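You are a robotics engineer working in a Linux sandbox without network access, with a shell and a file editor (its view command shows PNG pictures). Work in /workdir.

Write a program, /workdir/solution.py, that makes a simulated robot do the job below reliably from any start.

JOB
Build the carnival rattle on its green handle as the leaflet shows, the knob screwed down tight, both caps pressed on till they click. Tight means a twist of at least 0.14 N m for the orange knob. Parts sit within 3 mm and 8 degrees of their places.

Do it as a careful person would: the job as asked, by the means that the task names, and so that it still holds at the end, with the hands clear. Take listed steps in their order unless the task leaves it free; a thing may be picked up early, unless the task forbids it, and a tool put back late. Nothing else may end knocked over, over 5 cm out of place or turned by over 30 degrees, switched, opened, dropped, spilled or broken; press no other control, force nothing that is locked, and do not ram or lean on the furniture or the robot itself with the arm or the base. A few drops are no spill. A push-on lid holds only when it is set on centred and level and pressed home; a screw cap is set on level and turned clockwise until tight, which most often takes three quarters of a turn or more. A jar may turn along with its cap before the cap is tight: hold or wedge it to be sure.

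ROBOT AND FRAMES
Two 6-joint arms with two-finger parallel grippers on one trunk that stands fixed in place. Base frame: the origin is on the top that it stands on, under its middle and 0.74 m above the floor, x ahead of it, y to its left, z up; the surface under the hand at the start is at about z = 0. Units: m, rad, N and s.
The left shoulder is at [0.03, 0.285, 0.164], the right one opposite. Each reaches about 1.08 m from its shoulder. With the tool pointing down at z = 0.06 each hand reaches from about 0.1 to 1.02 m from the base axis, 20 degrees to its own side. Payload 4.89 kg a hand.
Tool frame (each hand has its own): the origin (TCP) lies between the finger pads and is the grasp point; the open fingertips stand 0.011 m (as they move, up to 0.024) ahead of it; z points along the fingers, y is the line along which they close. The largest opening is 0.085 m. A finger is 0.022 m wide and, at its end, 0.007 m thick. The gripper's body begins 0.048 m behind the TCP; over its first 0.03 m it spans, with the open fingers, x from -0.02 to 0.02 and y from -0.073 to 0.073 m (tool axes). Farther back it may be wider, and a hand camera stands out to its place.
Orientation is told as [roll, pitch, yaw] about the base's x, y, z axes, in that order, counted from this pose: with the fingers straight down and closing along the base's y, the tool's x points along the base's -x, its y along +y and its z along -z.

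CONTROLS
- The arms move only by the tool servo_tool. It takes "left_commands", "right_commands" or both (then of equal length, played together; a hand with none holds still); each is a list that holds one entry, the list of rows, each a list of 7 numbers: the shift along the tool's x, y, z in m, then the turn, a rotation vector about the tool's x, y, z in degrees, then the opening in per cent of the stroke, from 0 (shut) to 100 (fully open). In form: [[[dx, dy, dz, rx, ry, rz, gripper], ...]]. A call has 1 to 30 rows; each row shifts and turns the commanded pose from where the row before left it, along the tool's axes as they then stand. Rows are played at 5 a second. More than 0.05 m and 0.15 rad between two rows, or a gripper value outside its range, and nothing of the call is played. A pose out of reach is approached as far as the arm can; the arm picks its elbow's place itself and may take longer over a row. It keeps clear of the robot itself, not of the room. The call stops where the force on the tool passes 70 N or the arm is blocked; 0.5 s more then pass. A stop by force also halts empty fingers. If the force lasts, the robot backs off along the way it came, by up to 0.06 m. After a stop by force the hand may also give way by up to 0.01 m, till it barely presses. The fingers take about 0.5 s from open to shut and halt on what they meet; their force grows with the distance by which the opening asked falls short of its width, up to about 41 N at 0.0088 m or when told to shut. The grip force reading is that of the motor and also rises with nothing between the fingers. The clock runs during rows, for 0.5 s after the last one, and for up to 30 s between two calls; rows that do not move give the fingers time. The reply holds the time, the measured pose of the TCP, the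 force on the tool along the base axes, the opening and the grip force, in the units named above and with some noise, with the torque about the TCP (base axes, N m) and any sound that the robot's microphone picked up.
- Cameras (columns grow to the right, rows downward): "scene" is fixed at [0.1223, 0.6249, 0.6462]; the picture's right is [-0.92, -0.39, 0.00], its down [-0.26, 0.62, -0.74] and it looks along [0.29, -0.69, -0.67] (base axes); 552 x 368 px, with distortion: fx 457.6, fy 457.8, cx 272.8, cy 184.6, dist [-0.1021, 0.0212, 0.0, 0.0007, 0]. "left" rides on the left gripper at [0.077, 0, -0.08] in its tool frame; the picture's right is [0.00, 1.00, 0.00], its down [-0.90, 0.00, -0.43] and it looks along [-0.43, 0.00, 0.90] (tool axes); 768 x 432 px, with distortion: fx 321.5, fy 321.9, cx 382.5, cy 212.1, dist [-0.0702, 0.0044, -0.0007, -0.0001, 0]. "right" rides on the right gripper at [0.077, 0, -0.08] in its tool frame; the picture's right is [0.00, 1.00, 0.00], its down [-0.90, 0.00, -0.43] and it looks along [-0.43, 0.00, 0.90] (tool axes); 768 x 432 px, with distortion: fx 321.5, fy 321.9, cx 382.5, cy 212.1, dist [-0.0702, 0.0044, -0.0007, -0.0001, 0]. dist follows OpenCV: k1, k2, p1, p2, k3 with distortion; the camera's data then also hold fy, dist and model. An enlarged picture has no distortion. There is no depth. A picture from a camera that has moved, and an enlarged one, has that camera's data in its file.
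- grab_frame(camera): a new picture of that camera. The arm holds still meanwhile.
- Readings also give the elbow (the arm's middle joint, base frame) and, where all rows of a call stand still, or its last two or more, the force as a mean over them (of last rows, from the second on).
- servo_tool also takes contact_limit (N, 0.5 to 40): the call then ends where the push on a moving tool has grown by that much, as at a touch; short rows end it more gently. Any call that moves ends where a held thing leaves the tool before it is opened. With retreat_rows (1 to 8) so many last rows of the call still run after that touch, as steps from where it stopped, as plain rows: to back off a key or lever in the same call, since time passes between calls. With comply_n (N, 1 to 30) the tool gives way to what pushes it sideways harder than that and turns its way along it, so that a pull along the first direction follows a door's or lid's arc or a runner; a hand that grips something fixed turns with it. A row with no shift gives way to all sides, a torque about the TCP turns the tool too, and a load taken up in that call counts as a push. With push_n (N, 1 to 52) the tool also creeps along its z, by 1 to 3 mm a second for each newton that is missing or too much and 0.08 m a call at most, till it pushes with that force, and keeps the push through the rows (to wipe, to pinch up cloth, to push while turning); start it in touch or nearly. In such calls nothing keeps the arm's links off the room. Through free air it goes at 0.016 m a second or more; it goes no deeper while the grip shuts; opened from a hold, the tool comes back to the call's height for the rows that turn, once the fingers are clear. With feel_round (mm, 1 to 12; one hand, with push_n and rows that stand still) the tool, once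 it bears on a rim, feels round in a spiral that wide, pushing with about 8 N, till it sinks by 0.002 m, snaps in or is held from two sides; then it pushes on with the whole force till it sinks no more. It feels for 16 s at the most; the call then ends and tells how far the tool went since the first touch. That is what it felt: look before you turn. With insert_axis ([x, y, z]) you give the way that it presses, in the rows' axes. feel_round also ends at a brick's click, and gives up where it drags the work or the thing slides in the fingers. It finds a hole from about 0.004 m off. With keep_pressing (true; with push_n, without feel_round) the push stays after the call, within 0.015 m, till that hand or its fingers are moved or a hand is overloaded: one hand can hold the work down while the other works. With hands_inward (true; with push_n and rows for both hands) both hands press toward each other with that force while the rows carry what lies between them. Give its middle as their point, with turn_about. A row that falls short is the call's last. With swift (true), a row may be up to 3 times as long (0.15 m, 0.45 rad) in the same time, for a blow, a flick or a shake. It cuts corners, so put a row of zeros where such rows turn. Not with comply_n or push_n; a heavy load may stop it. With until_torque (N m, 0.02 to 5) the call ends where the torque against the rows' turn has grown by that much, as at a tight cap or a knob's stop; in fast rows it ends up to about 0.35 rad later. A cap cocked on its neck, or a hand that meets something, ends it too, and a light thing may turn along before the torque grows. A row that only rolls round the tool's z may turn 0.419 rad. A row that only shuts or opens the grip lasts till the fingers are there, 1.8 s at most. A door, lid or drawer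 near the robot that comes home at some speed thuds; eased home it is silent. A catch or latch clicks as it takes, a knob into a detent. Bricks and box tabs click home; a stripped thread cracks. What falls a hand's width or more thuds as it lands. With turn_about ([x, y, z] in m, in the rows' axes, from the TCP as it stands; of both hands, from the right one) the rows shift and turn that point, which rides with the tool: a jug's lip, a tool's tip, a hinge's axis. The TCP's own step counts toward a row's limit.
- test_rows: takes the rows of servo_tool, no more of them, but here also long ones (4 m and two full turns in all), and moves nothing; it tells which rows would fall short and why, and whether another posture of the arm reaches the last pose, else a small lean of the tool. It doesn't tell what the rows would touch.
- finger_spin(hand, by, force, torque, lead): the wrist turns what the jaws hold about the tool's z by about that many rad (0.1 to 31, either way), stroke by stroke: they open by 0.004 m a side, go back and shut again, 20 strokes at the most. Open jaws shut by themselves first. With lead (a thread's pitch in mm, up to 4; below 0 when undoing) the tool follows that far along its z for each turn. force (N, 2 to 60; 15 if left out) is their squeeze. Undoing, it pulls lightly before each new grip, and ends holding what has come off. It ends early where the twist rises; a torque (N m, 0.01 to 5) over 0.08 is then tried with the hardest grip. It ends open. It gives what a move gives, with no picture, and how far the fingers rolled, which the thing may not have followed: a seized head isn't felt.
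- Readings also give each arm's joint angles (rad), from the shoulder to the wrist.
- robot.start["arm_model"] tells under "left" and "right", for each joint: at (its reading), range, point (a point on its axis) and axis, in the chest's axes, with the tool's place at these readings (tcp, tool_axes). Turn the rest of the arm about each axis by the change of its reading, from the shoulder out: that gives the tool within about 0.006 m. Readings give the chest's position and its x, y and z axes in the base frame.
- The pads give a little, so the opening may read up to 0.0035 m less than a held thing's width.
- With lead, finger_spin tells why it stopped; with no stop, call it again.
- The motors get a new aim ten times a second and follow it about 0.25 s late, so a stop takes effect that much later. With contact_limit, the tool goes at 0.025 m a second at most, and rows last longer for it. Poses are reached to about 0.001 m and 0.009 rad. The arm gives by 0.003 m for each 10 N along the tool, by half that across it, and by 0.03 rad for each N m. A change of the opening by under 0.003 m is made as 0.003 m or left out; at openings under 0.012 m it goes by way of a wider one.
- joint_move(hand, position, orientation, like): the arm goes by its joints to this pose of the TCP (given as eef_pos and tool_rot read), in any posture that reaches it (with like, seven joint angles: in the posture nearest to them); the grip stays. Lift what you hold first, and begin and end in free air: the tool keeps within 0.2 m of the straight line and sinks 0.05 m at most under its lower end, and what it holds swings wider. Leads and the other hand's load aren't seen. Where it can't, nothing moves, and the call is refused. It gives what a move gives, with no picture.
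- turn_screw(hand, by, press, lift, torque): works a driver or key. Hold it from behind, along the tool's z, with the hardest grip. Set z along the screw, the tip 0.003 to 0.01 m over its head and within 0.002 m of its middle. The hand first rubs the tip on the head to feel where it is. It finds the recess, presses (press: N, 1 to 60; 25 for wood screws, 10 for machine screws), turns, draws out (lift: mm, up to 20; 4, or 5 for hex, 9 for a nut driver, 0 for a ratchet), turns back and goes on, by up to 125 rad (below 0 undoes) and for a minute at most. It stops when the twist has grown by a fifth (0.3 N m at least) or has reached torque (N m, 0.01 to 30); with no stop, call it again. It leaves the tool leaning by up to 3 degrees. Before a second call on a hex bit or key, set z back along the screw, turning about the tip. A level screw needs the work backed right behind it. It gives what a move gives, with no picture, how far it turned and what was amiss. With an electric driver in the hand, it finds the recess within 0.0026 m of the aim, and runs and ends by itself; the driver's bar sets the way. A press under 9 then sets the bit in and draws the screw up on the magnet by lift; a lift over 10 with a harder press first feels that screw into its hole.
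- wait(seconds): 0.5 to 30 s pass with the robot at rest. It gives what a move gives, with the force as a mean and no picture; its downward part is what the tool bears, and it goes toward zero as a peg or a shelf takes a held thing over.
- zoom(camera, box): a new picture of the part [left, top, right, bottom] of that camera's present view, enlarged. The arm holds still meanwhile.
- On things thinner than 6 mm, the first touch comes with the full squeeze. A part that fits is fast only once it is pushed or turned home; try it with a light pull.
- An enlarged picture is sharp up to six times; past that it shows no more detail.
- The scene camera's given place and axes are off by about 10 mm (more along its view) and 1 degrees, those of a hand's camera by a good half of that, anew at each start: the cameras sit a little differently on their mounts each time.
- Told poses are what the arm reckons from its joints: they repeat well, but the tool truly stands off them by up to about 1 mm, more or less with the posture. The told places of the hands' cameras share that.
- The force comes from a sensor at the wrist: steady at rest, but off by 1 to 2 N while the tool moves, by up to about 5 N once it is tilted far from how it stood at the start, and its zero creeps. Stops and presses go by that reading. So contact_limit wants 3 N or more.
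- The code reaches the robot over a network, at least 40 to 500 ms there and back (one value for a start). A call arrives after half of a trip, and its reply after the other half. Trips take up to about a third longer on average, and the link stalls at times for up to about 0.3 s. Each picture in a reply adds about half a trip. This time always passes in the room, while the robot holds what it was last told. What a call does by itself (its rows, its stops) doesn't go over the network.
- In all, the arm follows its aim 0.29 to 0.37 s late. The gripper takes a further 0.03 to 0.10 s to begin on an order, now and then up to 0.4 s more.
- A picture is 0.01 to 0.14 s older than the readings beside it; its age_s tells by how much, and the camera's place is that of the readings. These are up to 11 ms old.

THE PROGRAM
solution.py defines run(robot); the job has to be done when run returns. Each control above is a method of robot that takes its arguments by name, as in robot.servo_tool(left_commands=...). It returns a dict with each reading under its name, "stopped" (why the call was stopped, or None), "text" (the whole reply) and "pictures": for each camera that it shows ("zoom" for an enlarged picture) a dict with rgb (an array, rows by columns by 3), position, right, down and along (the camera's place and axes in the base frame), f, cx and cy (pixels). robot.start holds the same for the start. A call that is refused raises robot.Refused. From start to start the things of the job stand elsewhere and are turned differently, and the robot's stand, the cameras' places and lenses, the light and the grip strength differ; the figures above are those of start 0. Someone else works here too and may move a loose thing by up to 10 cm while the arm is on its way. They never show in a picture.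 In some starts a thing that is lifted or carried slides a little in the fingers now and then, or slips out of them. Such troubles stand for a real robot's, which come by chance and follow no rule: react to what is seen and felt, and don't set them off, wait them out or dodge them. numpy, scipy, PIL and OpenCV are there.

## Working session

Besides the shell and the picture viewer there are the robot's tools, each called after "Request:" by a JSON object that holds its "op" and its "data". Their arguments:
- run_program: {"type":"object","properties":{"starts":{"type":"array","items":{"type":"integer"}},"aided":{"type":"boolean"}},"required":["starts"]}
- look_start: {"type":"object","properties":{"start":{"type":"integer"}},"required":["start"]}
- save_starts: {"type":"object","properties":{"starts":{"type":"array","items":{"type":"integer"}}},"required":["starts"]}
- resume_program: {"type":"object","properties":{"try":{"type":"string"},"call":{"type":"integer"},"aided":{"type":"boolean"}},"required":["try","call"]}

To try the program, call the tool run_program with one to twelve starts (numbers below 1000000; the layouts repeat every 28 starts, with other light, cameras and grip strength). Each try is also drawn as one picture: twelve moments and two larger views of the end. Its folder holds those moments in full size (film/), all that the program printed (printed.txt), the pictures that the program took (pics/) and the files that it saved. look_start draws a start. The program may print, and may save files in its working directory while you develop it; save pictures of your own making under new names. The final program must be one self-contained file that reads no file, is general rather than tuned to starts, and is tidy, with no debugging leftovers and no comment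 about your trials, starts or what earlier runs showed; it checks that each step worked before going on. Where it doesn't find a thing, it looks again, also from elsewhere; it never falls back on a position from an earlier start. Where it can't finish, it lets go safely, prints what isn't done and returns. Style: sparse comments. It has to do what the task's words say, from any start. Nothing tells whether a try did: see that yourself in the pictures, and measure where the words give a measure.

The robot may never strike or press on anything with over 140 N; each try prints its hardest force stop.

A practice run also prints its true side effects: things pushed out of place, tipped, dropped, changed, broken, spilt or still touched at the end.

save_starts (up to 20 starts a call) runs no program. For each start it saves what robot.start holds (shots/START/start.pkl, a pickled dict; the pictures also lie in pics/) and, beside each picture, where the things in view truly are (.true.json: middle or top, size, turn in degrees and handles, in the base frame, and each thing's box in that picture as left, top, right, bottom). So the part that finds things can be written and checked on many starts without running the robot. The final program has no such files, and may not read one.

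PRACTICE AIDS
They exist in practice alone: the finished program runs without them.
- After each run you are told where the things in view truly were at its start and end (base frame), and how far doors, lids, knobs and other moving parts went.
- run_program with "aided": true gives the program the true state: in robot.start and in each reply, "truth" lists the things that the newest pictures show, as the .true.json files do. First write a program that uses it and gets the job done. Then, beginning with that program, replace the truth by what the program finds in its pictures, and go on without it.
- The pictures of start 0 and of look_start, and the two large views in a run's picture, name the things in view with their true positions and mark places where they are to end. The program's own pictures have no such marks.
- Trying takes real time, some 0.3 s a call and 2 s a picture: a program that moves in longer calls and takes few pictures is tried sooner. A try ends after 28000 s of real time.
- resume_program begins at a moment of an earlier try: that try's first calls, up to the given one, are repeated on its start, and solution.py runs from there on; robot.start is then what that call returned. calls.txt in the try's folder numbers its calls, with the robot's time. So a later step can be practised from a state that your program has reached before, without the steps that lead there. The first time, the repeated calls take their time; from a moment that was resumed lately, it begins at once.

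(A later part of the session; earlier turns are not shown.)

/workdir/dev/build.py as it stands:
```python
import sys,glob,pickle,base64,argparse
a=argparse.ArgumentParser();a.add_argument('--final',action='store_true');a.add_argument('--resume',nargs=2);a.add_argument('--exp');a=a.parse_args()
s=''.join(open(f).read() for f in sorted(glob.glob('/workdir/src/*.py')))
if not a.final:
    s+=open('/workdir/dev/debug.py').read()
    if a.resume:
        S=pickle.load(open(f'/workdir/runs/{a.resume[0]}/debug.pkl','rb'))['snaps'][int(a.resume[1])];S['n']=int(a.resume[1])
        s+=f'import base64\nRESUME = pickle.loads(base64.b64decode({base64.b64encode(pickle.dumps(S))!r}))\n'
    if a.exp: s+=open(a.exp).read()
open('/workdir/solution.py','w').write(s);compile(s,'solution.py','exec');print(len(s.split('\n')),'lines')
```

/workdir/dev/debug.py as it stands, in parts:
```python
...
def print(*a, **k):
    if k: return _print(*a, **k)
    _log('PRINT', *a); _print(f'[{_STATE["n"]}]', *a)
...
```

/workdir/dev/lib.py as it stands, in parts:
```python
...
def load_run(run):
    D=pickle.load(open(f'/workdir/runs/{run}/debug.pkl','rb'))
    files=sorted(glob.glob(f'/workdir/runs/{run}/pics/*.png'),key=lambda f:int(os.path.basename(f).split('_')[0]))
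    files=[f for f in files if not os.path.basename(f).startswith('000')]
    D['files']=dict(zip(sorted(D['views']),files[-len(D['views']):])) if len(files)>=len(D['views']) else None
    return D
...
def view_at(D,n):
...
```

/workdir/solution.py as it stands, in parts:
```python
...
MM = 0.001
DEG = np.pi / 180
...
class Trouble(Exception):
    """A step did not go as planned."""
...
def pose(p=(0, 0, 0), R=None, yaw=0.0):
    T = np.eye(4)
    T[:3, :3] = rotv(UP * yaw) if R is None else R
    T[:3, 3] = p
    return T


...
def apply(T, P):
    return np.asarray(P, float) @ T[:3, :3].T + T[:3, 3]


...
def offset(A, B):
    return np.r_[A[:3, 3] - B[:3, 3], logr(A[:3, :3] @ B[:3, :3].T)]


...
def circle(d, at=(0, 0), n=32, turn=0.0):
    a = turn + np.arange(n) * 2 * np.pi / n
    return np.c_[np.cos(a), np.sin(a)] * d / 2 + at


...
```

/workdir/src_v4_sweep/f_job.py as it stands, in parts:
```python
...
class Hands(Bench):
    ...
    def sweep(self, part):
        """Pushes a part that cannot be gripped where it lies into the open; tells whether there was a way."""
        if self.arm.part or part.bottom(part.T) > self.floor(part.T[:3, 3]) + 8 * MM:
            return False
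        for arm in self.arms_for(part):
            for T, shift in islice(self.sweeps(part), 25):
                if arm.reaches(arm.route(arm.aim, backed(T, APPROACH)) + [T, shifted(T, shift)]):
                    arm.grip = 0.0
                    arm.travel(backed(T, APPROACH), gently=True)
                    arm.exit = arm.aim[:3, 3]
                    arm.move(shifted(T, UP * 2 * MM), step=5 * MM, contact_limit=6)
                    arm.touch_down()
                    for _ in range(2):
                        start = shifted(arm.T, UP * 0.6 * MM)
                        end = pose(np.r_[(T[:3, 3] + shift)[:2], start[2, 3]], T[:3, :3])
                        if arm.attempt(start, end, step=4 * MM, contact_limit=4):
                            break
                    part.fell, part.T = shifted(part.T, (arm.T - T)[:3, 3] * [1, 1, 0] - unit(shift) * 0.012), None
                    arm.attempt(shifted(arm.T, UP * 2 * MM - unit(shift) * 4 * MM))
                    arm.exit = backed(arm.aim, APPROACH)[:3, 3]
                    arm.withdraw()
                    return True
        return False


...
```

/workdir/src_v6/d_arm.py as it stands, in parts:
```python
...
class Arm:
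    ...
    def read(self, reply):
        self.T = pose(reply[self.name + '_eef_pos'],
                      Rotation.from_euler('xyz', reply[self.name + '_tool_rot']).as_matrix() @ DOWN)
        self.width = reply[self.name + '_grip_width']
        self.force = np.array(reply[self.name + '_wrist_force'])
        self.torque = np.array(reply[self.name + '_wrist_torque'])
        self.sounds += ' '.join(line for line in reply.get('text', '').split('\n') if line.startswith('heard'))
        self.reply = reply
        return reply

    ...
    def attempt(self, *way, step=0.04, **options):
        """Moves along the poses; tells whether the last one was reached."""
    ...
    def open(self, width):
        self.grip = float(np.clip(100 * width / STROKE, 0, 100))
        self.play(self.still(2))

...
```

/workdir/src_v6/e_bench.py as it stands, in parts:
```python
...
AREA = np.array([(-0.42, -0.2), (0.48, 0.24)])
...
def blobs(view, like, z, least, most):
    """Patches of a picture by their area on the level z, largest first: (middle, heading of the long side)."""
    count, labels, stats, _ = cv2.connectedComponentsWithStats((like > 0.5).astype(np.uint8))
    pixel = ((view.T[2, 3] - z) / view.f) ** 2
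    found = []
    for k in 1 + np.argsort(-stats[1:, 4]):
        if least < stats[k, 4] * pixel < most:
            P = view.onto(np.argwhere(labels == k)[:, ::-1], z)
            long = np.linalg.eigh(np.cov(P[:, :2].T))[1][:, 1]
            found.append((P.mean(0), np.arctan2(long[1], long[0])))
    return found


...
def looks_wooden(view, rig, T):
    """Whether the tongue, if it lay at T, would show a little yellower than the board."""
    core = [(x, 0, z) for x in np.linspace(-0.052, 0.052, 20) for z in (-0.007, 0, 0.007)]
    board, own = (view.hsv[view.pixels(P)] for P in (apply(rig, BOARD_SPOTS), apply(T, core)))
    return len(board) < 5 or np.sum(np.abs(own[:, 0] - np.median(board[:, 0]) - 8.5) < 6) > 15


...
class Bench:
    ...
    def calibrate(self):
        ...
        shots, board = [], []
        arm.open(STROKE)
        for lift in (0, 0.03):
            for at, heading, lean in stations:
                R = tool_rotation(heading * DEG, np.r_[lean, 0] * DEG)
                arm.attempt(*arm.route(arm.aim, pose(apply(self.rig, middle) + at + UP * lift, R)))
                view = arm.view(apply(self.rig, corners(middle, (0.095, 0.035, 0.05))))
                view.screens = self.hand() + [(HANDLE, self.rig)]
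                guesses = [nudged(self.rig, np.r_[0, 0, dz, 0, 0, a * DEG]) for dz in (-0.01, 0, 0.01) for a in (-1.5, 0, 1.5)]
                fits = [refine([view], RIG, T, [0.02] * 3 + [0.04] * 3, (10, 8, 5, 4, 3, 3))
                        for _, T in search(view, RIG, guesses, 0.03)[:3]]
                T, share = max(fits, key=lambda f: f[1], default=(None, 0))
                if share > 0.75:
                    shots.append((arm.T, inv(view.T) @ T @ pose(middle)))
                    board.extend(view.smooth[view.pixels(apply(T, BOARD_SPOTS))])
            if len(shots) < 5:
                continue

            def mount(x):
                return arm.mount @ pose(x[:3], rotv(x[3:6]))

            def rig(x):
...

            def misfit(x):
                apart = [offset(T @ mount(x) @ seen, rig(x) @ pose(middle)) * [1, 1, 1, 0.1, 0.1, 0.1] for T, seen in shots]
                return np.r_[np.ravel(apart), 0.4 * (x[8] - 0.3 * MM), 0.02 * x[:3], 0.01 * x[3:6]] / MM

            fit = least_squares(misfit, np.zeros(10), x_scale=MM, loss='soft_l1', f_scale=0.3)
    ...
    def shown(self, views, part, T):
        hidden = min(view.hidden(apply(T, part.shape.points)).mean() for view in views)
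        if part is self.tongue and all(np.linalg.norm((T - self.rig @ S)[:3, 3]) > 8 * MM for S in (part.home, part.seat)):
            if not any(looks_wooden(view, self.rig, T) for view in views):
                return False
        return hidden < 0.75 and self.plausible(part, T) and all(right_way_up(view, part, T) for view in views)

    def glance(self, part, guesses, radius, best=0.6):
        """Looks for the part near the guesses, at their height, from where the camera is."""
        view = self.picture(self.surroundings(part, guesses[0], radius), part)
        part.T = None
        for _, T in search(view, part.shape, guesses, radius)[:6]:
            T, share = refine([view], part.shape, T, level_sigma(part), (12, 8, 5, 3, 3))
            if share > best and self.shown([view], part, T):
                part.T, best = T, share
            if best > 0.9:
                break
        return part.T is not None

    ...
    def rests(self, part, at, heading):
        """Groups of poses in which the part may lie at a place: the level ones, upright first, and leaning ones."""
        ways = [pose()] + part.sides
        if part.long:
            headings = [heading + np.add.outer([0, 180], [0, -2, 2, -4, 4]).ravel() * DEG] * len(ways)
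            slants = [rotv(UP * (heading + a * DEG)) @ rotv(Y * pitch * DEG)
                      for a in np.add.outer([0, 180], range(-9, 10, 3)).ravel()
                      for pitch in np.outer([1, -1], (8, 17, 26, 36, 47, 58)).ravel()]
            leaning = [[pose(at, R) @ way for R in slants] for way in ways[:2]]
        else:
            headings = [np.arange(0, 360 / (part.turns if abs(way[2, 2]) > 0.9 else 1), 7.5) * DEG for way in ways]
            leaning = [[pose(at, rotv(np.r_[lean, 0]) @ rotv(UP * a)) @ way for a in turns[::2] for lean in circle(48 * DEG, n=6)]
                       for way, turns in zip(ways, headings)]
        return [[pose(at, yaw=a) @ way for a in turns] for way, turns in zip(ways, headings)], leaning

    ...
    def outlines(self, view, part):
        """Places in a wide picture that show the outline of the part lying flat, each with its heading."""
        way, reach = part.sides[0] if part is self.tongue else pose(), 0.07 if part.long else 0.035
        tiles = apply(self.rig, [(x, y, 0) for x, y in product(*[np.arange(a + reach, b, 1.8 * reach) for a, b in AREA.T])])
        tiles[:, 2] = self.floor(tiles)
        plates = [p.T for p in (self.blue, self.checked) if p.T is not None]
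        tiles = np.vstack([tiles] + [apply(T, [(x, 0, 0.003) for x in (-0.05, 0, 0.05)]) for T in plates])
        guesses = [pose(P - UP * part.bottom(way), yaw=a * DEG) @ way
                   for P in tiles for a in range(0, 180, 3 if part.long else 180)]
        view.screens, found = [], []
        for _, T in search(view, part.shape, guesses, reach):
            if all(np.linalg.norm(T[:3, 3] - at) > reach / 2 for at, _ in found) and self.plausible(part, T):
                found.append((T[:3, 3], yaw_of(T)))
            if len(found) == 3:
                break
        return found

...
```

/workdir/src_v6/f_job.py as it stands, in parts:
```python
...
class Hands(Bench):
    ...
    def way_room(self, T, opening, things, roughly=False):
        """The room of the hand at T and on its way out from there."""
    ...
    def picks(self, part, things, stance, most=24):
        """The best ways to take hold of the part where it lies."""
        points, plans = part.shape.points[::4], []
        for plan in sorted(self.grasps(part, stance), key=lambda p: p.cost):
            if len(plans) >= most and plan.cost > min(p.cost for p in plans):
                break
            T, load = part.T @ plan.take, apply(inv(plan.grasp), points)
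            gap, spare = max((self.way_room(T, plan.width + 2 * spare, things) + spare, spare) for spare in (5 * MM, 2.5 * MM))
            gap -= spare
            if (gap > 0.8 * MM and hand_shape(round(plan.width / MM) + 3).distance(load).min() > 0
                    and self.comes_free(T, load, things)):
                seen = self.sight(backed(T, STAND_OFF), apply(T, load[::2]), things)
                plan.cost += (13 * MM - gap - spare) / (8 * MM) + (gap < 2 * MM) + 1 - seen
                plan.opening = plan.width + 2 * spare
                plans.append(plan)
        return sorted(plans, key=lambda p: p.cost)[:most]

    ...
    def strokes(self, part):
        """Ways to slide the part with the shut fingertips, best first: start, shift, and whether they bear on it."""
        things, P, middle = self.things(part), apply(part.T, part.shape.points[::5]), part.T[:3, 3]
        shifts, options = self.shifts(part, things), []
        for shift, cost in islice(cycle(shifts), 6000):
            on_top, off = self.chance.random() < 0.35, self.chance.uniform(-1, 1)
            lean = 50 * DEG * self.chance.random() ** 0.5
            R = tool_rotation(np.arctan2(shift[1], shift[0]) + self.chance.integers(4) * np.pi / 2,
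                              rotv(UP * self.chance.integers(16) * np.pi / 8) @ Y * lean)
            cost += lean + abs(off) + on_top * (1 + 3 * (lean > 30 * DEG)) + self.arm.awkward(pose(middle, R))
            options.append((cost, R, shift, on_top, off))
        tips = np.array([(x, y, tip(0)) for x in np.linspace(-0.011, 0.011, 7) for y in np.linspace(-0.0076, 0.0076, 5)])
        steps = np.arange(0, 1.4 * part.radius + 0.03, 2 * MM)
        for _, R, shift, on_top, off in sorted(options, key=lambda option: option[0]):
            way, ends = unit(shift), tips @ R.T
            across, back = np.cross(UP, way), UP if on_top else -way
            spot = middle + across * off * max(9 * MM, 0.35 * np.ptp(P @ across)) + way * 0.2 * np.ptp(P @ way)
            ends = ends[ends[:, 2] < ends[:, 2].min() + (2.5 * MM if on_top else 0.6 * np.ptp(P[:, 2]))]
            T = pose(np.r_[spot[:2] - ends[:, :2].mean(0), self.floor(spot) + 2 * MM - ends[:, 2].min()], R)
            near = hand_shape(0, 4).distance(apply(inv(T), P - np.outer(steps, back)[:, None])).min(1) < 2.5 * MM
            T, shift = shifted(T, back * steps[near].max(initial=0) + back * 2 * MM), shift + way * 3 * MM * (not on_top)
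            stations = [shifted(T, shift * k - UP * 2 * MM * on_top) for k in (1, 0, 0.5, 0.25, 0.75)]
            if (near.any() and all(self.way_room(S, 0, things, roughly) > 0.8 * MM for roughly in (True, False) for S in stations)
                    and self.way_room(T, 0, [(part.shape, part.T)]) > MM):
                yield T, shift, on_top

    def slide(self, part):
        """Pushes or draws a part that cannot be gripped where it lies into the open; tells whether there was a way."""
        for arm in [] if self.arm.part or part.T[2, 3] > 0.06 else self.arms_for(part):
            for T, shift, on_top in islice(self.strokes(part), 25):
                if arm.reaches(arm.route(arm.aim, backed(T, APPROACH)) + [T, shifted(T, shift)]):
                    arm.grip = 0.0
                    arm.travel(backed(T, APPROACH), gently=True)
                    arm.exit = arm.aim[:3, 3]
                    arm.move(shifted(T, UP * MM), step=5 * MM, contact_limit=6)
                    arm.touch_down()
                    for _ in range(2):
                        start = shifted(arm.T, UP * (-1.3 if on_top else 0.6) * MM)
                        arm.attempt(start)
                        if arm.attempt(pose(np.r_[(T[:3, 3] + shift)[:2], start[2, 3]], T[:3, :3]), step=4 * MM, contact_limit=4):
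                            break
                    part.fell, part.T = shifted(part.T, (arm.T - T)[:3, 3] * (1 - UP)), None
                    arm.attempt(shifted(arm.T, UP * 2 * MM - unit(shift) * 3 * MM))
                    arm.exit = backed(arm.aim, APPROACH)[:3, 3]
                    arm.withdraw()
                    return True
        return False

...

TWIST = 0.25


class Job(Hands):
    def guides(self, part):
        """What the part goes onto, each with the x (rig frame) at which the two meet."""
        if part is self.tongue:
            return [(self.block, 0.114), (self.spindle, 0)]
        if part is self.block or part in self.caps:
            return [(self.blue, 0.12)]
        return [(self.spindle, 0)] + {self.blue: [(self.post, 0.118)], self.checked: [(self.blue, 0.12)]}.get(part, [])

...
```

```bash
cd /workdir && python3 - <<'EOF'
import sys
sys.path.insert(0,'dev'); from sub import sub
sub('src/d_arm.py',("        self.torque = np.array(reply[self.name + '_wrist_torque'])\n",""))
sub('src/e_bench.py',
("    count, labels, stats, _ =","    _, labels, stats, _ ="),
("""a * DEG]) for dz in (-0.01, 0, 0.01) for a in (-1.5, 0, 1.5)]""","""a * DEG])
                           for dz in (-0.01, 0, 0.01) for a in (-1.5, 0, 1.5)]"""),
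("""                apart = [offset(T @ mount(x) @ seen, rig(x) @ pose(middle)) * [1, 1, 1, 0.1, 0.1, 0.1] for T, seen in shots]
""","""                apart = [offset(T @ mount(x) @ seen, rig(x) @ pose(middle)) * [1, 1, 1, 0.1, 0.1, 0.1]
                         for T, seen in shots]
"""),
("""        if part is self.tongue and all(np.linalg.norm((T - self.rig @ S)[:3, 3]) > 8 * MM for S in (part.home, part.seat)):
            if not any(looks_wooden(view, self.rig, T) for view in views):
""","""        if part is self.tongue:
            stray = all(np.linalg.norm((T - self.rig @ S)[:3, 3]) > 8 * MM for S in (part.home, part.seat))
            if stray and not any(looks_wooden(view, self.rig, T) for view in views):
"""),
("""@ way for a in turns[::2] for lean in circle(48 * DEG, n=6)]
                       for way, turns in zip(ways, headings)]""","""@ way
                        for a in turns[::2] for lean in circle(48 * DEG, n=6)] for way, turns in zip(ways, headings)]"""),
("""        tiles = apply(self.rig, [(x, y, 0) for x, y in product(*[np.arange(a + reach, b, 1.8 * reach) for a, b in AREA.T])])
""","""        tiles = apply(self.rig, list(product(*[np.arange(a + reach, b, 1.8 * reach) for a, b in AREA.T], [0])))
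"""))
sub('src/f_job.py',
("""things) + spare, spare) for spare in (5 * MM, 2.5 * MM))""","""things) + spare, spare)
                             for spare in (5 * MM, 2.5 * MM))"""),
("""            if (near.any() and all(self.way_room(S, 0, things, roughly) > 0.8 * MM for roughly in (True, False) for S in stations)
                    and self.way_room(T, 0, [(part.shape, part.T)]) > MM):
""","""            free = (self.way_room(S, 0, things, roughly) > 0.8 * MM for roughly in (True, False) for S in stations)
            if near.any() and all(free) and self.way_room(T, 0, [(part.shape, part.T)]) > MM:
"""),
("""                        arm.attempt(start)
                        if arm.attempt(pose(np.r_[(T[:3, 3] + shift)[:2], start[2, 3]], T[:3, :3]), step=4 * MM, contact_limit=4):
""","""                        end = pose(np.r_[(T[:3, 3] + shift)[:2], start[2, 3]], T[:3, :3])
                        arm.attempt(start)
                        if arm.attempt(end, step=4 * MM, contact_limit=4):
"""),
("TWIST = 0.25\n","TWIST = 0.25\nPATIENCE = 5400\n"),
("""                        part.T = None
        raise Trouble('too many tries')""","""                        part.T = None
                if self.arm.reply['time_s'] > PATIENCE:
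                    break
        raise Trouble('too many tries')"""))
EOF
python3 dev/build.py --final; tail -62 solution.py; python3 - <<'EOF'
exec(open('/workdir/dev/lib.py').read())
D=load_run('038_start249');k=[n for n,v in D['views'].items() if v['tag'].endswith('scan')][0]
J,v=view_at(D,k);print(len(J.outlines(v,J.washer)),J.shown([v],J.tongue,J.rig@J.tongue.home),len(J.rests(J.cog,X,0)[1][0]))
EOF
```

```text
1758 lines
            if part.T is None:
                raise Trouble(f'the {part.name} was not found')

    def clear_site(self, part):
        """Moves a part away if the growing rattle would shut it in."""
        earlier = self.parts[:self.parts.index(part)]
        for _ in range(6):
            self.locate(part)
            things = self.things(part, *earlier) + self.to_come(earlier)
            picks = [] if self.arm.part else self.picks(part, things, upright, 1)
            if picks:
                return picks[0].cost > 1.6 and self.set_aside(part)
            if not self.loosen(part):
                return

    def persist(self, step, *on, times=16):
        for k in range(1, times + 1):
            try:
                self.arm.withdraw()
                if k % 4 == 0:
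                    self.put_down()
                    self.follow_rig()
                return step(*on)
            except (Trouble, self.robot.Refused) as why:
                print('Trying again:', why)
                for part in self.parts:
                    if not part.placed and self.arm.part is None:
                        part.T = None
                if self.arm.reply['time_s'] > PATIENCE:
                    break
        raise Trouble('too many tries')

    def build(self):
        self.use(self.right)
        self.find_rig()
        self.calibrate()
        self.use(self.left)
        self.calibrate()
        self.assemble()

    def assemble(self):
        for part in self.parts:
            if not part.long and not self.blue.placed:
                with suppress(Trouble):
                    self.persist(self.clear_site, part, times=5)
        for part in self.parts:
            if not part.done:
                self.persist(self.fit, part)

    def finish(self):
        self.put_down()
        self.arm.travel(self.arm.rest)


def run(robot):
    job = Job(robot)
    try:
        job.build()
    except (Trouble, robot.Refused) as why:
        print(f'Giving up ({why}). Not fitted:', ', '.join(p.name for p in job.parts if not p.done))
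    with suppress(Trouble):
        job.persist(job.finish, times=3)
3 True 36
```

```bash
cd /workdir && ls && wc -l solution.py && python3 -c "import ast;ast.parse(open('solution.py').read());print('ok')" && cp solution.py /tmp/sol_final_before.py && python3 dev/build.py --final && diff solution.py /tmp/sol_final_before.py && echo same
```

```text
dev
pics
runs
shots
show_truth.py
solution.py
src
src_v1
src_v2
src_v3
src_v4_sweep
src_v5
src_v6
start0
1757 solution.py
ok
1758 lines
same
```

```bash
cd /workdir && sed -n 1,420p solution.py
```

```text
"""Builds the carnival rattle: handle, blue plate, cog, block, tongue, checked plate, washer, knob, caps."""
from contextlib import suppress
from dataclasses import dataclass, replace
from functools import lru_cache
from itertools import combinations, cycle, islice, product

import cv2
import numpy as np
from scipy.optimize import least_squares
from scipy.spatial.transform import Rotation

MM = 0.001
DEG = np.pi / 180
X, Y, UP = np.eye(3)
DOWN = np.diag([-1.0, 1.0, -1.0])


class Trouble(Exception):
    """A step did not go as planned."""


# ---------------------------------------------------------------- poses

def rotv(v):
    return Rotation.from_rotvec(v).as_matrix()


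def logr(R):
    return Rotation.from_matrix(R[:3, :3]).as_rotvec()


def pose(p=(0, 0, 0), R=None, yaw=0.0):
    T = np.eye(4)
    T[:3, :3] = rotv(UP * yaw) if R is None else R
    T[:3, 3] = p
    return T


def inv(T):
    return pose(-T[:3, :3].T @ T[:3, 3], T[:3, :3].T)


def apply(T, P):
    return np.asarray(P, float) @ T[:3, :3].T + T[:3, 3]


def nudged(T, d):
    """T shifted by d[:3] and turned about its own origin by d[3:], both in the outer axes."""
    return pose(T[:3, 3] + d[:3], rotv(d[3:6]) @ T[:3, :3])


def shifted(T, v):
    return pose(T[:3, 3] + v, T[:3, :3])


def backed(T, d):
    return shifted(T, -d * T[:3, 2])


def offset(A, B):
    return np.r_[A[:3, 3] - B[:3, 3], logr(A[:3, :3] @ B[:3, :3].T)]


def yaw_of(T):
    return np.arctan2(T[1, 0], T[0, 0])


def wrap(a, period=2 * np.pi):
    return (a + period / 2) % period - period / 2


def unit(v):
    return v / np.maximum(np.linalg.norm(v, axis=-1, keepdims=True), 1e-12)


def angle(a, b):
    return np.arccos(np.clip(unit(a) @ unit(b), -1, 1))


def swing(a, b):
    """The shortest turn that takes the direction a to b."""
    return unit(np.cross(a, b)) * angle(a, b)


def meeting(eyes, points):
    """Where the rays from the eyes through the points pass nearest to each other."""
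    across = [np.eye(3) - np.outer(d, d) for d in unit(np.subtract(points, eyes))]
    return np.linalg.solve(sum(across), sum(A @ eye for A, eye in zip(across, eyes)))


def turned(axis, degrees):
    return pose(R=rotv(axis * degrees * DEG))


def corners(centre, half):
    return centre + np.array(list(product((-1, 1), repeat=3))) * half


def tool_rotation(heading, lean=(0, 0, 0)):
    return rotv(lean) @ rotv(UP * heading) @ DOWN


# ---------------------------------------------------------------- shapes (sizes in mm)

def circle(d, at=(0, 0), n=32, turn=0.0):
    a = turn + np.arange(n) * 2 * np.pi / n
    return np.c_[np.cos(a), np.sin(a)] * d / 2 + at


def rect(lx, ly, at=(0, 0), r=0.0):
    signs = np.array([[1, 1], [-1, 1], [-1, -1], [1, -1]])
    if not r:
        return signs * [lx / 2, ly / 2] + at
    arcs = [np.linspace(k, k + 1, 7) * np.pi / 2 for k in range(4)]
    return np.vstack([s * [lx / 2 - r, ly / 2 - r] + r * np.c_[np.cos(a), np.sin(a)]
                      for s, a in zip(signs, arcs)]) + at


def ring(d, z):
    P = np.c_[circle(d, n=24), np.full(24, z)]
    return list(zip(P, np.roll(P, 1, 0)))


class Solid:
    """An outline drawn up along z through (height, scale) levels, with straight holes and marks on its ends."""

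    def __init__(self, outline, levels, tint=None, holes=(), step=1.0, least=1, lines=(), edges=True):
        outline = np.asarray(outline, float) * MM
        self.mid = (outline.min(0) + outline.max(0)) / 2
        self.outline = outline - self.mid
        self.holes = [np.asarray(h, float)[::-1] * MM - self.mid for h in holes]
        levels = np.array([l if np.ndim(l) else (l, 1.0) for l in levels], float)
        self.z, self.scale = levels[:, 0] * MM, levels[:, 1]
        self.lo = np.r_[self.mid + self.outline.min(0), self.z[0]]
        self.hi = np.r_[self.mid + self.outline.max(0), self.z[-1]]
        self.tint, self.step, self.least, self.lines, self.has_edges = tint, step * MM, least, lines, edges
        self.plain_box = len(outline) == 4 and not self.holes and np.all(self.scale == 1)
        self.field = None

    def distance(self, P):
        if self.plain_box:
            q = np.abs(P - (self.lo + self.hi) / 2) - (self.hi - self.lo) / 2
            return np.linalg.norm(np.maximum(q, 0), axis=-1) + np.minimum(q.max(-1), 0)
        if self.field is None:
            self.cell = max(0.1 * MM, np.ptp(self.outline, axis=0).max() / 900)
            self.half = self.outline.max(0) + 8 * MM
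            mask = np.zeros((2 * self.half[::-1] / self.cell).astype(int) + 2, np.uint8)
            cv2.fillPoly(mask, [np.round((c + self.half) / self.cell * 16).astype(np.int32)
                                for c in [self.outline] + self.holes], 1, shift=4)
            self.field = (cv2.distanceTransform(1 - mask, cv2.DIST_L2, 5)
                          - cv2.distanceTransform(mask, cv2.DIST_L2, 5) + mask) * self.cell
        s = np.interp(P[..., 2], self.z, self.scale)
        q = (P[..., :2] - self.mid) / s[..., None]
        inside = np.clip(q, -self.half, self.half)
        i = np.round((inside + self.half) / self.cell).astype(int)
        flat = (self.field[i[..., 1], i[..., 0]] + np.linalg.norm(q - inside, axis=-1)) * s
        tall = np.maximum(self.z[0] - P[..., 2], P[..., 2] - self.z[-1])
        return np.hypot(np.maximum(flat, 0), np.maximum(tall, 0)) + np.minimum(np.maximum(flat, tall), 0)

    def blocks(self, P, eye):
        """Which of the points P this solid hides from the eye."""
        ray = eye - P
        ray = np.where(np.abs(ray) < 1e-9, 1e-9, ray)
        a, b = (self.lo - P) / ray, (self.hi - P) / ray
        t0, t1 = np.maximum(np.minimum(a, b).max(1), 0), np.minimum(np.maximum(a, b).min(1), 1)
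        hit = np.flatnonzero(t1 > t0)
        out = np.zeros(len(P), bool)
        t = t0[hit, None] + (t1 - t0)[hit, None] * np.linspace(0.02, 0.98, 40)
        out[hit] = (self.distance(P[hit, None] + t[..., None] * ray[hit, None]) < -0.12 * MM).any(1)
        return out

    def edges(self):
        """Rows of: point, tangent, the normals of the two faces that meet there, kind (0 outer, 1 hole, 2 mark)."""
        out = []

        def add(a, b, n1, n2, kind):
            n = max(self.least, int(np.linalg.norm(b - a) / self.step + 0.37))
            for t in (np.arange(n) + 0.5) / n:
                out.append(np.r_[a + t * (b - a), unit(b - a), n1, n2, kind])

        for k, loop in enumerate([self.outline] + self.holes):
            levels = [(self.z[0], 1), (self.z[-1], 1)] if k else zip(self.z, self.scale)
            rings = [np.c_[loop * s + self.mid, np.full(len(loop), z)] for z, s in levels]
            faces = [unit(np.cross(np.roll(a, -1, 0) - a, b - a)) for a, b in zip(rings, rings[1:])]
            around = [np.tile(-UP, (len(loop), 1))] + faces + [np.tile(UP, (len(loop), 1))]
            for j, ring in enumerate(rings):
                for i in range(len(loop)):
                    add(ring[i - 1], ring[i], around[j][i - 1], around[j + 1][i - 1], min(k, 1))
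                    if j:
                        add(rings[j - 1][i], ring[i], faces[j - 1][i - 1], faces[j - 1][i], min(k, 1))
        for a, b in np.multiply(self.lines, MM):
            add(a, b, *[UP * np.sign(a[2])] * 2, 2)
        return np.array(out)


def box(lx, ly, at, z0, z1, **more):
    return Solid(rect(lx, ly, at), [z0, z1], **more)


class Shape:
    def __init__(self, *solids):
        self.solids = solids
        rows = [(s.edges(), s.tint) for s in solids if s.has_edges]
        self.edges = np.vstack([e for e, _ in rows] + [np.zeros((0, 13))])
        self.tints = np.array([t or '' for e, t in rows for _ in e])
        self.points = self.edges[:, :3]
        self.lo = np.min([s.lo for s in solids], 0)
        self.hi = np.max([s.hi for s in solids], 0)
        self.corners = corners((self.lo + self.hi) / 2, (self.hi - self.lo) / 2)

    def distance(self, P):
        return np.min([s.distance(P) for s in self.solids], 0)

    def blocks(self, P, eye):
        return np.any([s.blocks(P, eye) for s in self.solids], 0)


def gap_to(things, P):
    """The least distance of the points from the placed shapes, counted up to 8 mm."""
    gap = 8 * MM
    for shape, T in things:
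        L = apply(inv(T), P)
        L = L[np.all((L > shape.lo - 8 * MM) & (L < shape.hi + 8 * MM), 1)]
        if len(L):
            gap = min(gap, shape.distance(L).min())
    return gap


# ---------------------------------------------------------------- the kit
# Rig frame: the origin lies on the table under the handle, x runs to the post, y to the leaflet.

BOARD_TOP = 11 * MM
BOARD, BOARD_CORE = (Shape(box(600, 250, (55, 55), -20, top, edges=False)) for top in (11, 9))
HOLDERS = Shape(*[box(10, 20, (55 + x, 130), 11, 23, edges=False) for x in (-42, 42)],
                *[box(10, 30, (mid + x, 130), 11, 19, edges=False) for mid in (-137, 243) for x in (-60, 60)],
                box(14, 14, (190, 60), 11, 19, edges=False))
POST = Shape(box(28, 48, (118, 0), 11, 96, tint='grey', step=2),
             *[box(28, 4.3, (118, y), 96, 100, tint='grey', step=2) for y in (-21.85, 21.85)])
STAND = Shape(box(48, 48, (0, 0), 11, 61, tint='grey', step=2))
RIG = Shape(*STAND.solids, *POST.solids)
HANDLE = Shape(Solid(rect(20, 20, r=4.5), [16, 96], edges=False),
               Solid(circle(12.1, n=16), [96, 100, (102, 0.83)]),
               Solid(rect(8, 8), [102, 124.5, (126, 0.76)]),
               Solid(circle(7.7, n=16), [126, 136, (137.6, 0.79)], step=0.5),
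               Solid(circle(6.1, n=16), [137.6, 146.5, (148, 0.66)], step=0.5))

PLATE = rect(160, 38, r=8)
PINS = [(62, 10.5), (62, -10.5)]
PIN_TIPS = Shape(*[Solid(circle(6.05, at, n=24), [27, 37.2, (39.2, 0.73)]) for at in PINS])
DIAMONDS = [((80 / 3 * (i + a - 3), s * 9.5, 3), (80 / 3 * (i - 2.5), s * 19 * b, 3))
            for i in range(6) for s in (1, -1) for a in (0, 1) for b in (0, 1)]
TOOTH = np.array([(12.35, -2.1, 0), (18.95, -1.35, 0), (18.95, 1.35, 0), (12.35, 2.1, 0)])
TEETH = np.vstack([apply(turned(UP, 22.5 + 45 * k), TOOTH)[:, :2] for k in range(8)])
SLOTTED = [(18, 19), (-18, 19), (-18, 1.75), (10, 1.75), (10, -1.75), (-18, -1.75), (-18, -19), (18, -19)]
FLIP = turned(X, 180)


class Grip:
    """Two opposite faces of a part: their distance, middle and half sizes, and how far the fingertips go past."""

    def __init__(self, turn, width, middle, half, depth, cost=0.0):
        self.frame = pose(np.multiply(middle, MM)) @ turn @ pose(R=DOWN)
        self.width, self.depth, self.cost = width * MM, depth * MM, cost
        self.face = np.array([(a * half[0], 0, b * half[1]) for a, b in product(np.linspace(-1, 1, 7), repeat=2)]) * MM


class Thing:
    def __init__(self, shape):
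        self.shape, self.T, self.seat = shape, None, pose()


class Part(Thing):
    """A loose part. Its seat and its holder (home) are in the rig frame; it goes on from the height entry and may
    be let go up to proud over its seat. Sides are the other ways in which it can lie."""

    def __init__(self, name, colour, shape, grips, seat, entry, sides, proud=1.5, turns=1, flips=False, home=None):
        super().__init__(shape)
        self.name, self.colour, self.grips, self.sides = name, colour, grips, sides
        self.seat, self.entry, self.proud = pose(np.multiply(seat, MM)), entry * MM, proud * MM
        self.turns, self.flips = turns, flips
        self.alike = [turned(UP, 360 * k / turns) @ F for k in range(turns) for F in [pose(), FLIP][:1 + flips]]
        self.home = home and pose(np.multiply(home, MM))
        self.radius = np.linalg.norm(shape.points[:, :2], axis=1).max()
        self.long = self.radius > 0.04
        self.blind_hole = turns >= 12 and not flips
        self.fell, self.misses = None, 0
        self.placed = self.clicked = self.done = False

    def bottom(self, T):
        return apply(T, self.shape.points)[:, 2].min()

    def tilt(self, T):
        return np.arccos(np.clip(abs(T[2, 2]) if self.flips else T[2, 2], -1, 1))


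def kit():
    """The parts in the leaflet's order."""
    def around(step, start, width, z, half, depth):
        return [Grip(turned(UP, a), width, (0, 0, z), half, depth) for a in range(start, 360, step)]

    def along(places, width, half, depth, turn=pose()):
        return [Grip(turn @ turned(UP, a), width, (s * x, 0, 0), (9, half), depth, cost)
                for a, s in ((0, 1), (180, -1)) for x, cost in places]

    on_edge = [turned(X, 90), turned(X, -90)]
    plate_grips = (along([(0, 0), (15, 0.15), (-15, 0.15), (35, 1), (-35, 1), (55, 1.5), (-55, 1.5)], 38, 3, 6.5)
                   + along([(x, 0) for x in (35, -35, -55)], 6, 19, 0, on_edge[0]))
    tongue_grips = (along([(-13, 0), (0, 1), (13, 1.5), (-30, 1.5), (30, 2), (46, 2.5), (-46, 2.5)], 3, 11, 5)
                    + along([(x, 0) for x in (25, -25, 46, -46)], 22, 1.5, 4, on_edge[0]))
    cap = Shape(Solid(circle(13.1, n=48), [(-6, 0.94), -5, 3.5, (6, 0.61)], 'pink', step=0.6, lines=ring(6.2, -6)))
    return [
        Part('blue plate', 'blue',
             Shape(Solid(PLATE, [-3, 3], 'blue', [circle(12.5, (-58, 0))], step=2),
                   *[Solid(circle(6.05, at, n=24), [3, 37.2, (39.2, 0.73)]) for at in PINS]),
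             plate_grips, (58, 0, 99), 148, [turned(Y, -14.3) @ FLIP, turned(X, 99), turned(X, -99)] + on_edge,
             home=(-137, 130, 22)),
        Part('cog', 'yellow', Shape(Solid(TEETH, [-12, 12], 'yellow', [rect(8.5, 8.5)])),
             around(45, 0, 36, 0, (7, 12), 6), (0, 0, 114), 148, [on_edge[0], on_edge[0] @ turned(UP, 45)],
             turns=4, flips=True),
        Part('block', 'purple',
             Shape(Solid(SLOTTED, [-12, 12], 'purple', [circle(6.6, (2, y)) for _, y in PINS])),
             around(180, 0, 38, 0, (10, 10), 6) + around(180, 90, 36, 0, (10, 10), 6),
             (118, 0, 114), 138, [on_edge[0], turned(Y, 90), turned(Y, -90)], flips=True),
        Part('tongue', None, Shape(box(113.2, 3, (0, 0), -11, 11, step=1.5, least=24)),
             tongue_grips, (70.3, 0, 113), 126, on_edge[:1], proud=9, turns=2, flips=True, home=(55, 130, 26)),
        Part('checked plate', 'red',
             Shape(Solid(PLATE, [-3, 3], None, [circle(8.3, (-58, 0))] + [circle(6.7, at) for at in PINS],
                         step=2, lines=DIAMONDS)),
             plate_grips, (58, 0, 129), 148, [FLIP] + on_edge, proud=2, home=(243, 130, 22)),
        Part('washer', None, Shape(Solid(circle(22, n=48), [-2, 2], 'grey', [circle(8.5)])),
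             around(15, 0, 22, 0, (0, 2), 2), (0, 0, 134), 148, on_edge[:1],
             proud=2.5, turns=24, flips=True, home=(190, 60, 21)),
        Part('knob', 'orange',
             Shape(Solid(circle(28.1, n=12), [(-9, 0.89), -7.5, 5, (9, 0.783)], 'orange', lines=ring(6.4, -9))),
             around(30, 15, 27, -1.2, (3.5, 6.2), 4.8), (0, 0, 146.7), 148, [FLIP, on_edge[0] @ turned(UP, 15)],
             proud=4.5, turns=12),
        *[Part(name, 'pink', cap, around(15, 0, 13, -0.6, (0, 4.1), 2.9), (120, y, 140.2), 138, [FLIP, on_edge[0]],
               turns=24) for name, y in (('first cap', 10.5), ('second cap', -10.5))]]


# ---------------------------------------------------------------- the hand

STROKE = 0.0852


def tip(width):
    """How far the fingertips stand ahead of the TCP at an opening."""
    return np.sqrt(0.0572 ** 2 - (width / 2 - 0.0055) ** 2) - 0.0329


def hand_boxes(opening_mm):
    """Fingers, knuckles, palm, neck, plug and camera."""
    w, t = opening_mm / 2, tip(opening_mm * MM) / MM
    fingers = [(22, thick, (0, s * (w + thick / 2)), t - top, t - end)
               for thick, top, end in ((7.6, 7, 0), (15, 43, 7)) for s in (1, -1)]
    knuckles = [(40, 0.4 * w + 33, (0, s * (0.8 * w + 18.5)), -54, t - 42) for s in (1, -1)]
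    return fingers + knuckles + [(41, 150, (0, 0), -80, -54), (60, 96, (0, 0), -100, -80),
                                 (28, 40, (-44, 0), -124, -82), (70, 54, (67, 0), -122, -78)]


@lru_cache(None)
def hand_shape(opening_mm, boxes=7):
    return Shape(*[box(*b, edges=False) for b in hand_boxes(opening_mm)[:boxes]])


@lru_cache(None)
def hand_points(opening_mm, coarse=False):
    """Points on the hand, its camera and the wrist."""
    def shell(lx, ly, at, z0, z1, step):
        axes = [np.linspace(a, b, 2 + int((b - a) / step)) for a, b in
                ((at[0] - lx / 2, at[0] + lx / 2), (at[1] - ly / 2, at[1] + ly / 2), (z0, z1))]
        grid = np.stack(np.meshgrid(*axes), -1).reshape(-1, 3)
        return grid[np.any((grid == grid.min(0)) | (grid == grid.max(0)), 1)]

    points = [shell(*b, 25 if coarse else 3 if k < 4 else 6) for k, b in enumerate(hand_boxes(opening_mm))]
    points += [np.c_[circle(np.interp(z, (135, 190), (80, 110))), np.full(32, -z)]
               for z in range(90, 320, 45 if coarse else 9)]
    return np.vstack(points) * MM


# ---------------------------------------------------------------- pictures

# Hue, its spread and the least saturation.
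HUES = {'blue': (221, 20, 0.38), 'purple': (270, 24, 0.33), 'pink': (333, 17, 0.36), 'red': (358, 11, 0.5),
        'orange': (23, 12, 0.58), 'yellow': (50, 12, 0.56), 'green': (135, 30, 0.33)}
ROOM_TONE, BOARD_TONE = np.array([(1.025, 1, 0.96), (1.24, 1, 0.75)])


def tone(pixels):
    """The usual shares of red and blue against green."""
    pixels = pixels.reshape(-1, 3) + 0.5
    return np.median(pixels / pixels[:, 1:2], 0)


class View:
    """A distortion-free picture with the pose of its camera and what may hide things in it."""

    def __init__(self, pic, T, gains):
        self.rgb = (pic['rgb'] * gains).astype(np.float32)
        self.f, self.c = float(pic['f']), np.array([pic['cx'], pic['cy']], float)
        self.T = T
        self.size = np.array(self.rgb.shape[1::-1])
        self.smooth = cv2.GaussianBlur(self.rgb, (0, 0), 0.8)
        self.hsv = cv2.cvtColor(self.smooth + 2, cv2.COLOR_RGB2HSV)
        self.screens = []
        self.tints = {}

    def project(self, P):
        Q = apply(inv(self.T), P)
        return Q[..., :2] / np.maximum(Q[..., 2:], 1e-4) * self.f + self.c

    def onto(self, uv, z):
        ray = np.c_[(np.atleast_2d(uv) - self.c) / self.f, np.ones(len(np.atleast_2d(uv)))] @ self.T[:3, :3].T
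        return self.T[:3, 3] + ray * ((z - self.T[2, 3]) / ray[:, 2:])

    def inside(self, uv, margin=3):
        return np.all((uv > margin) & (uv < self.size - 1 - margin), -1)

    def hidden(self, P, more=()):
        out = np.zeros(len(P), bool)
```

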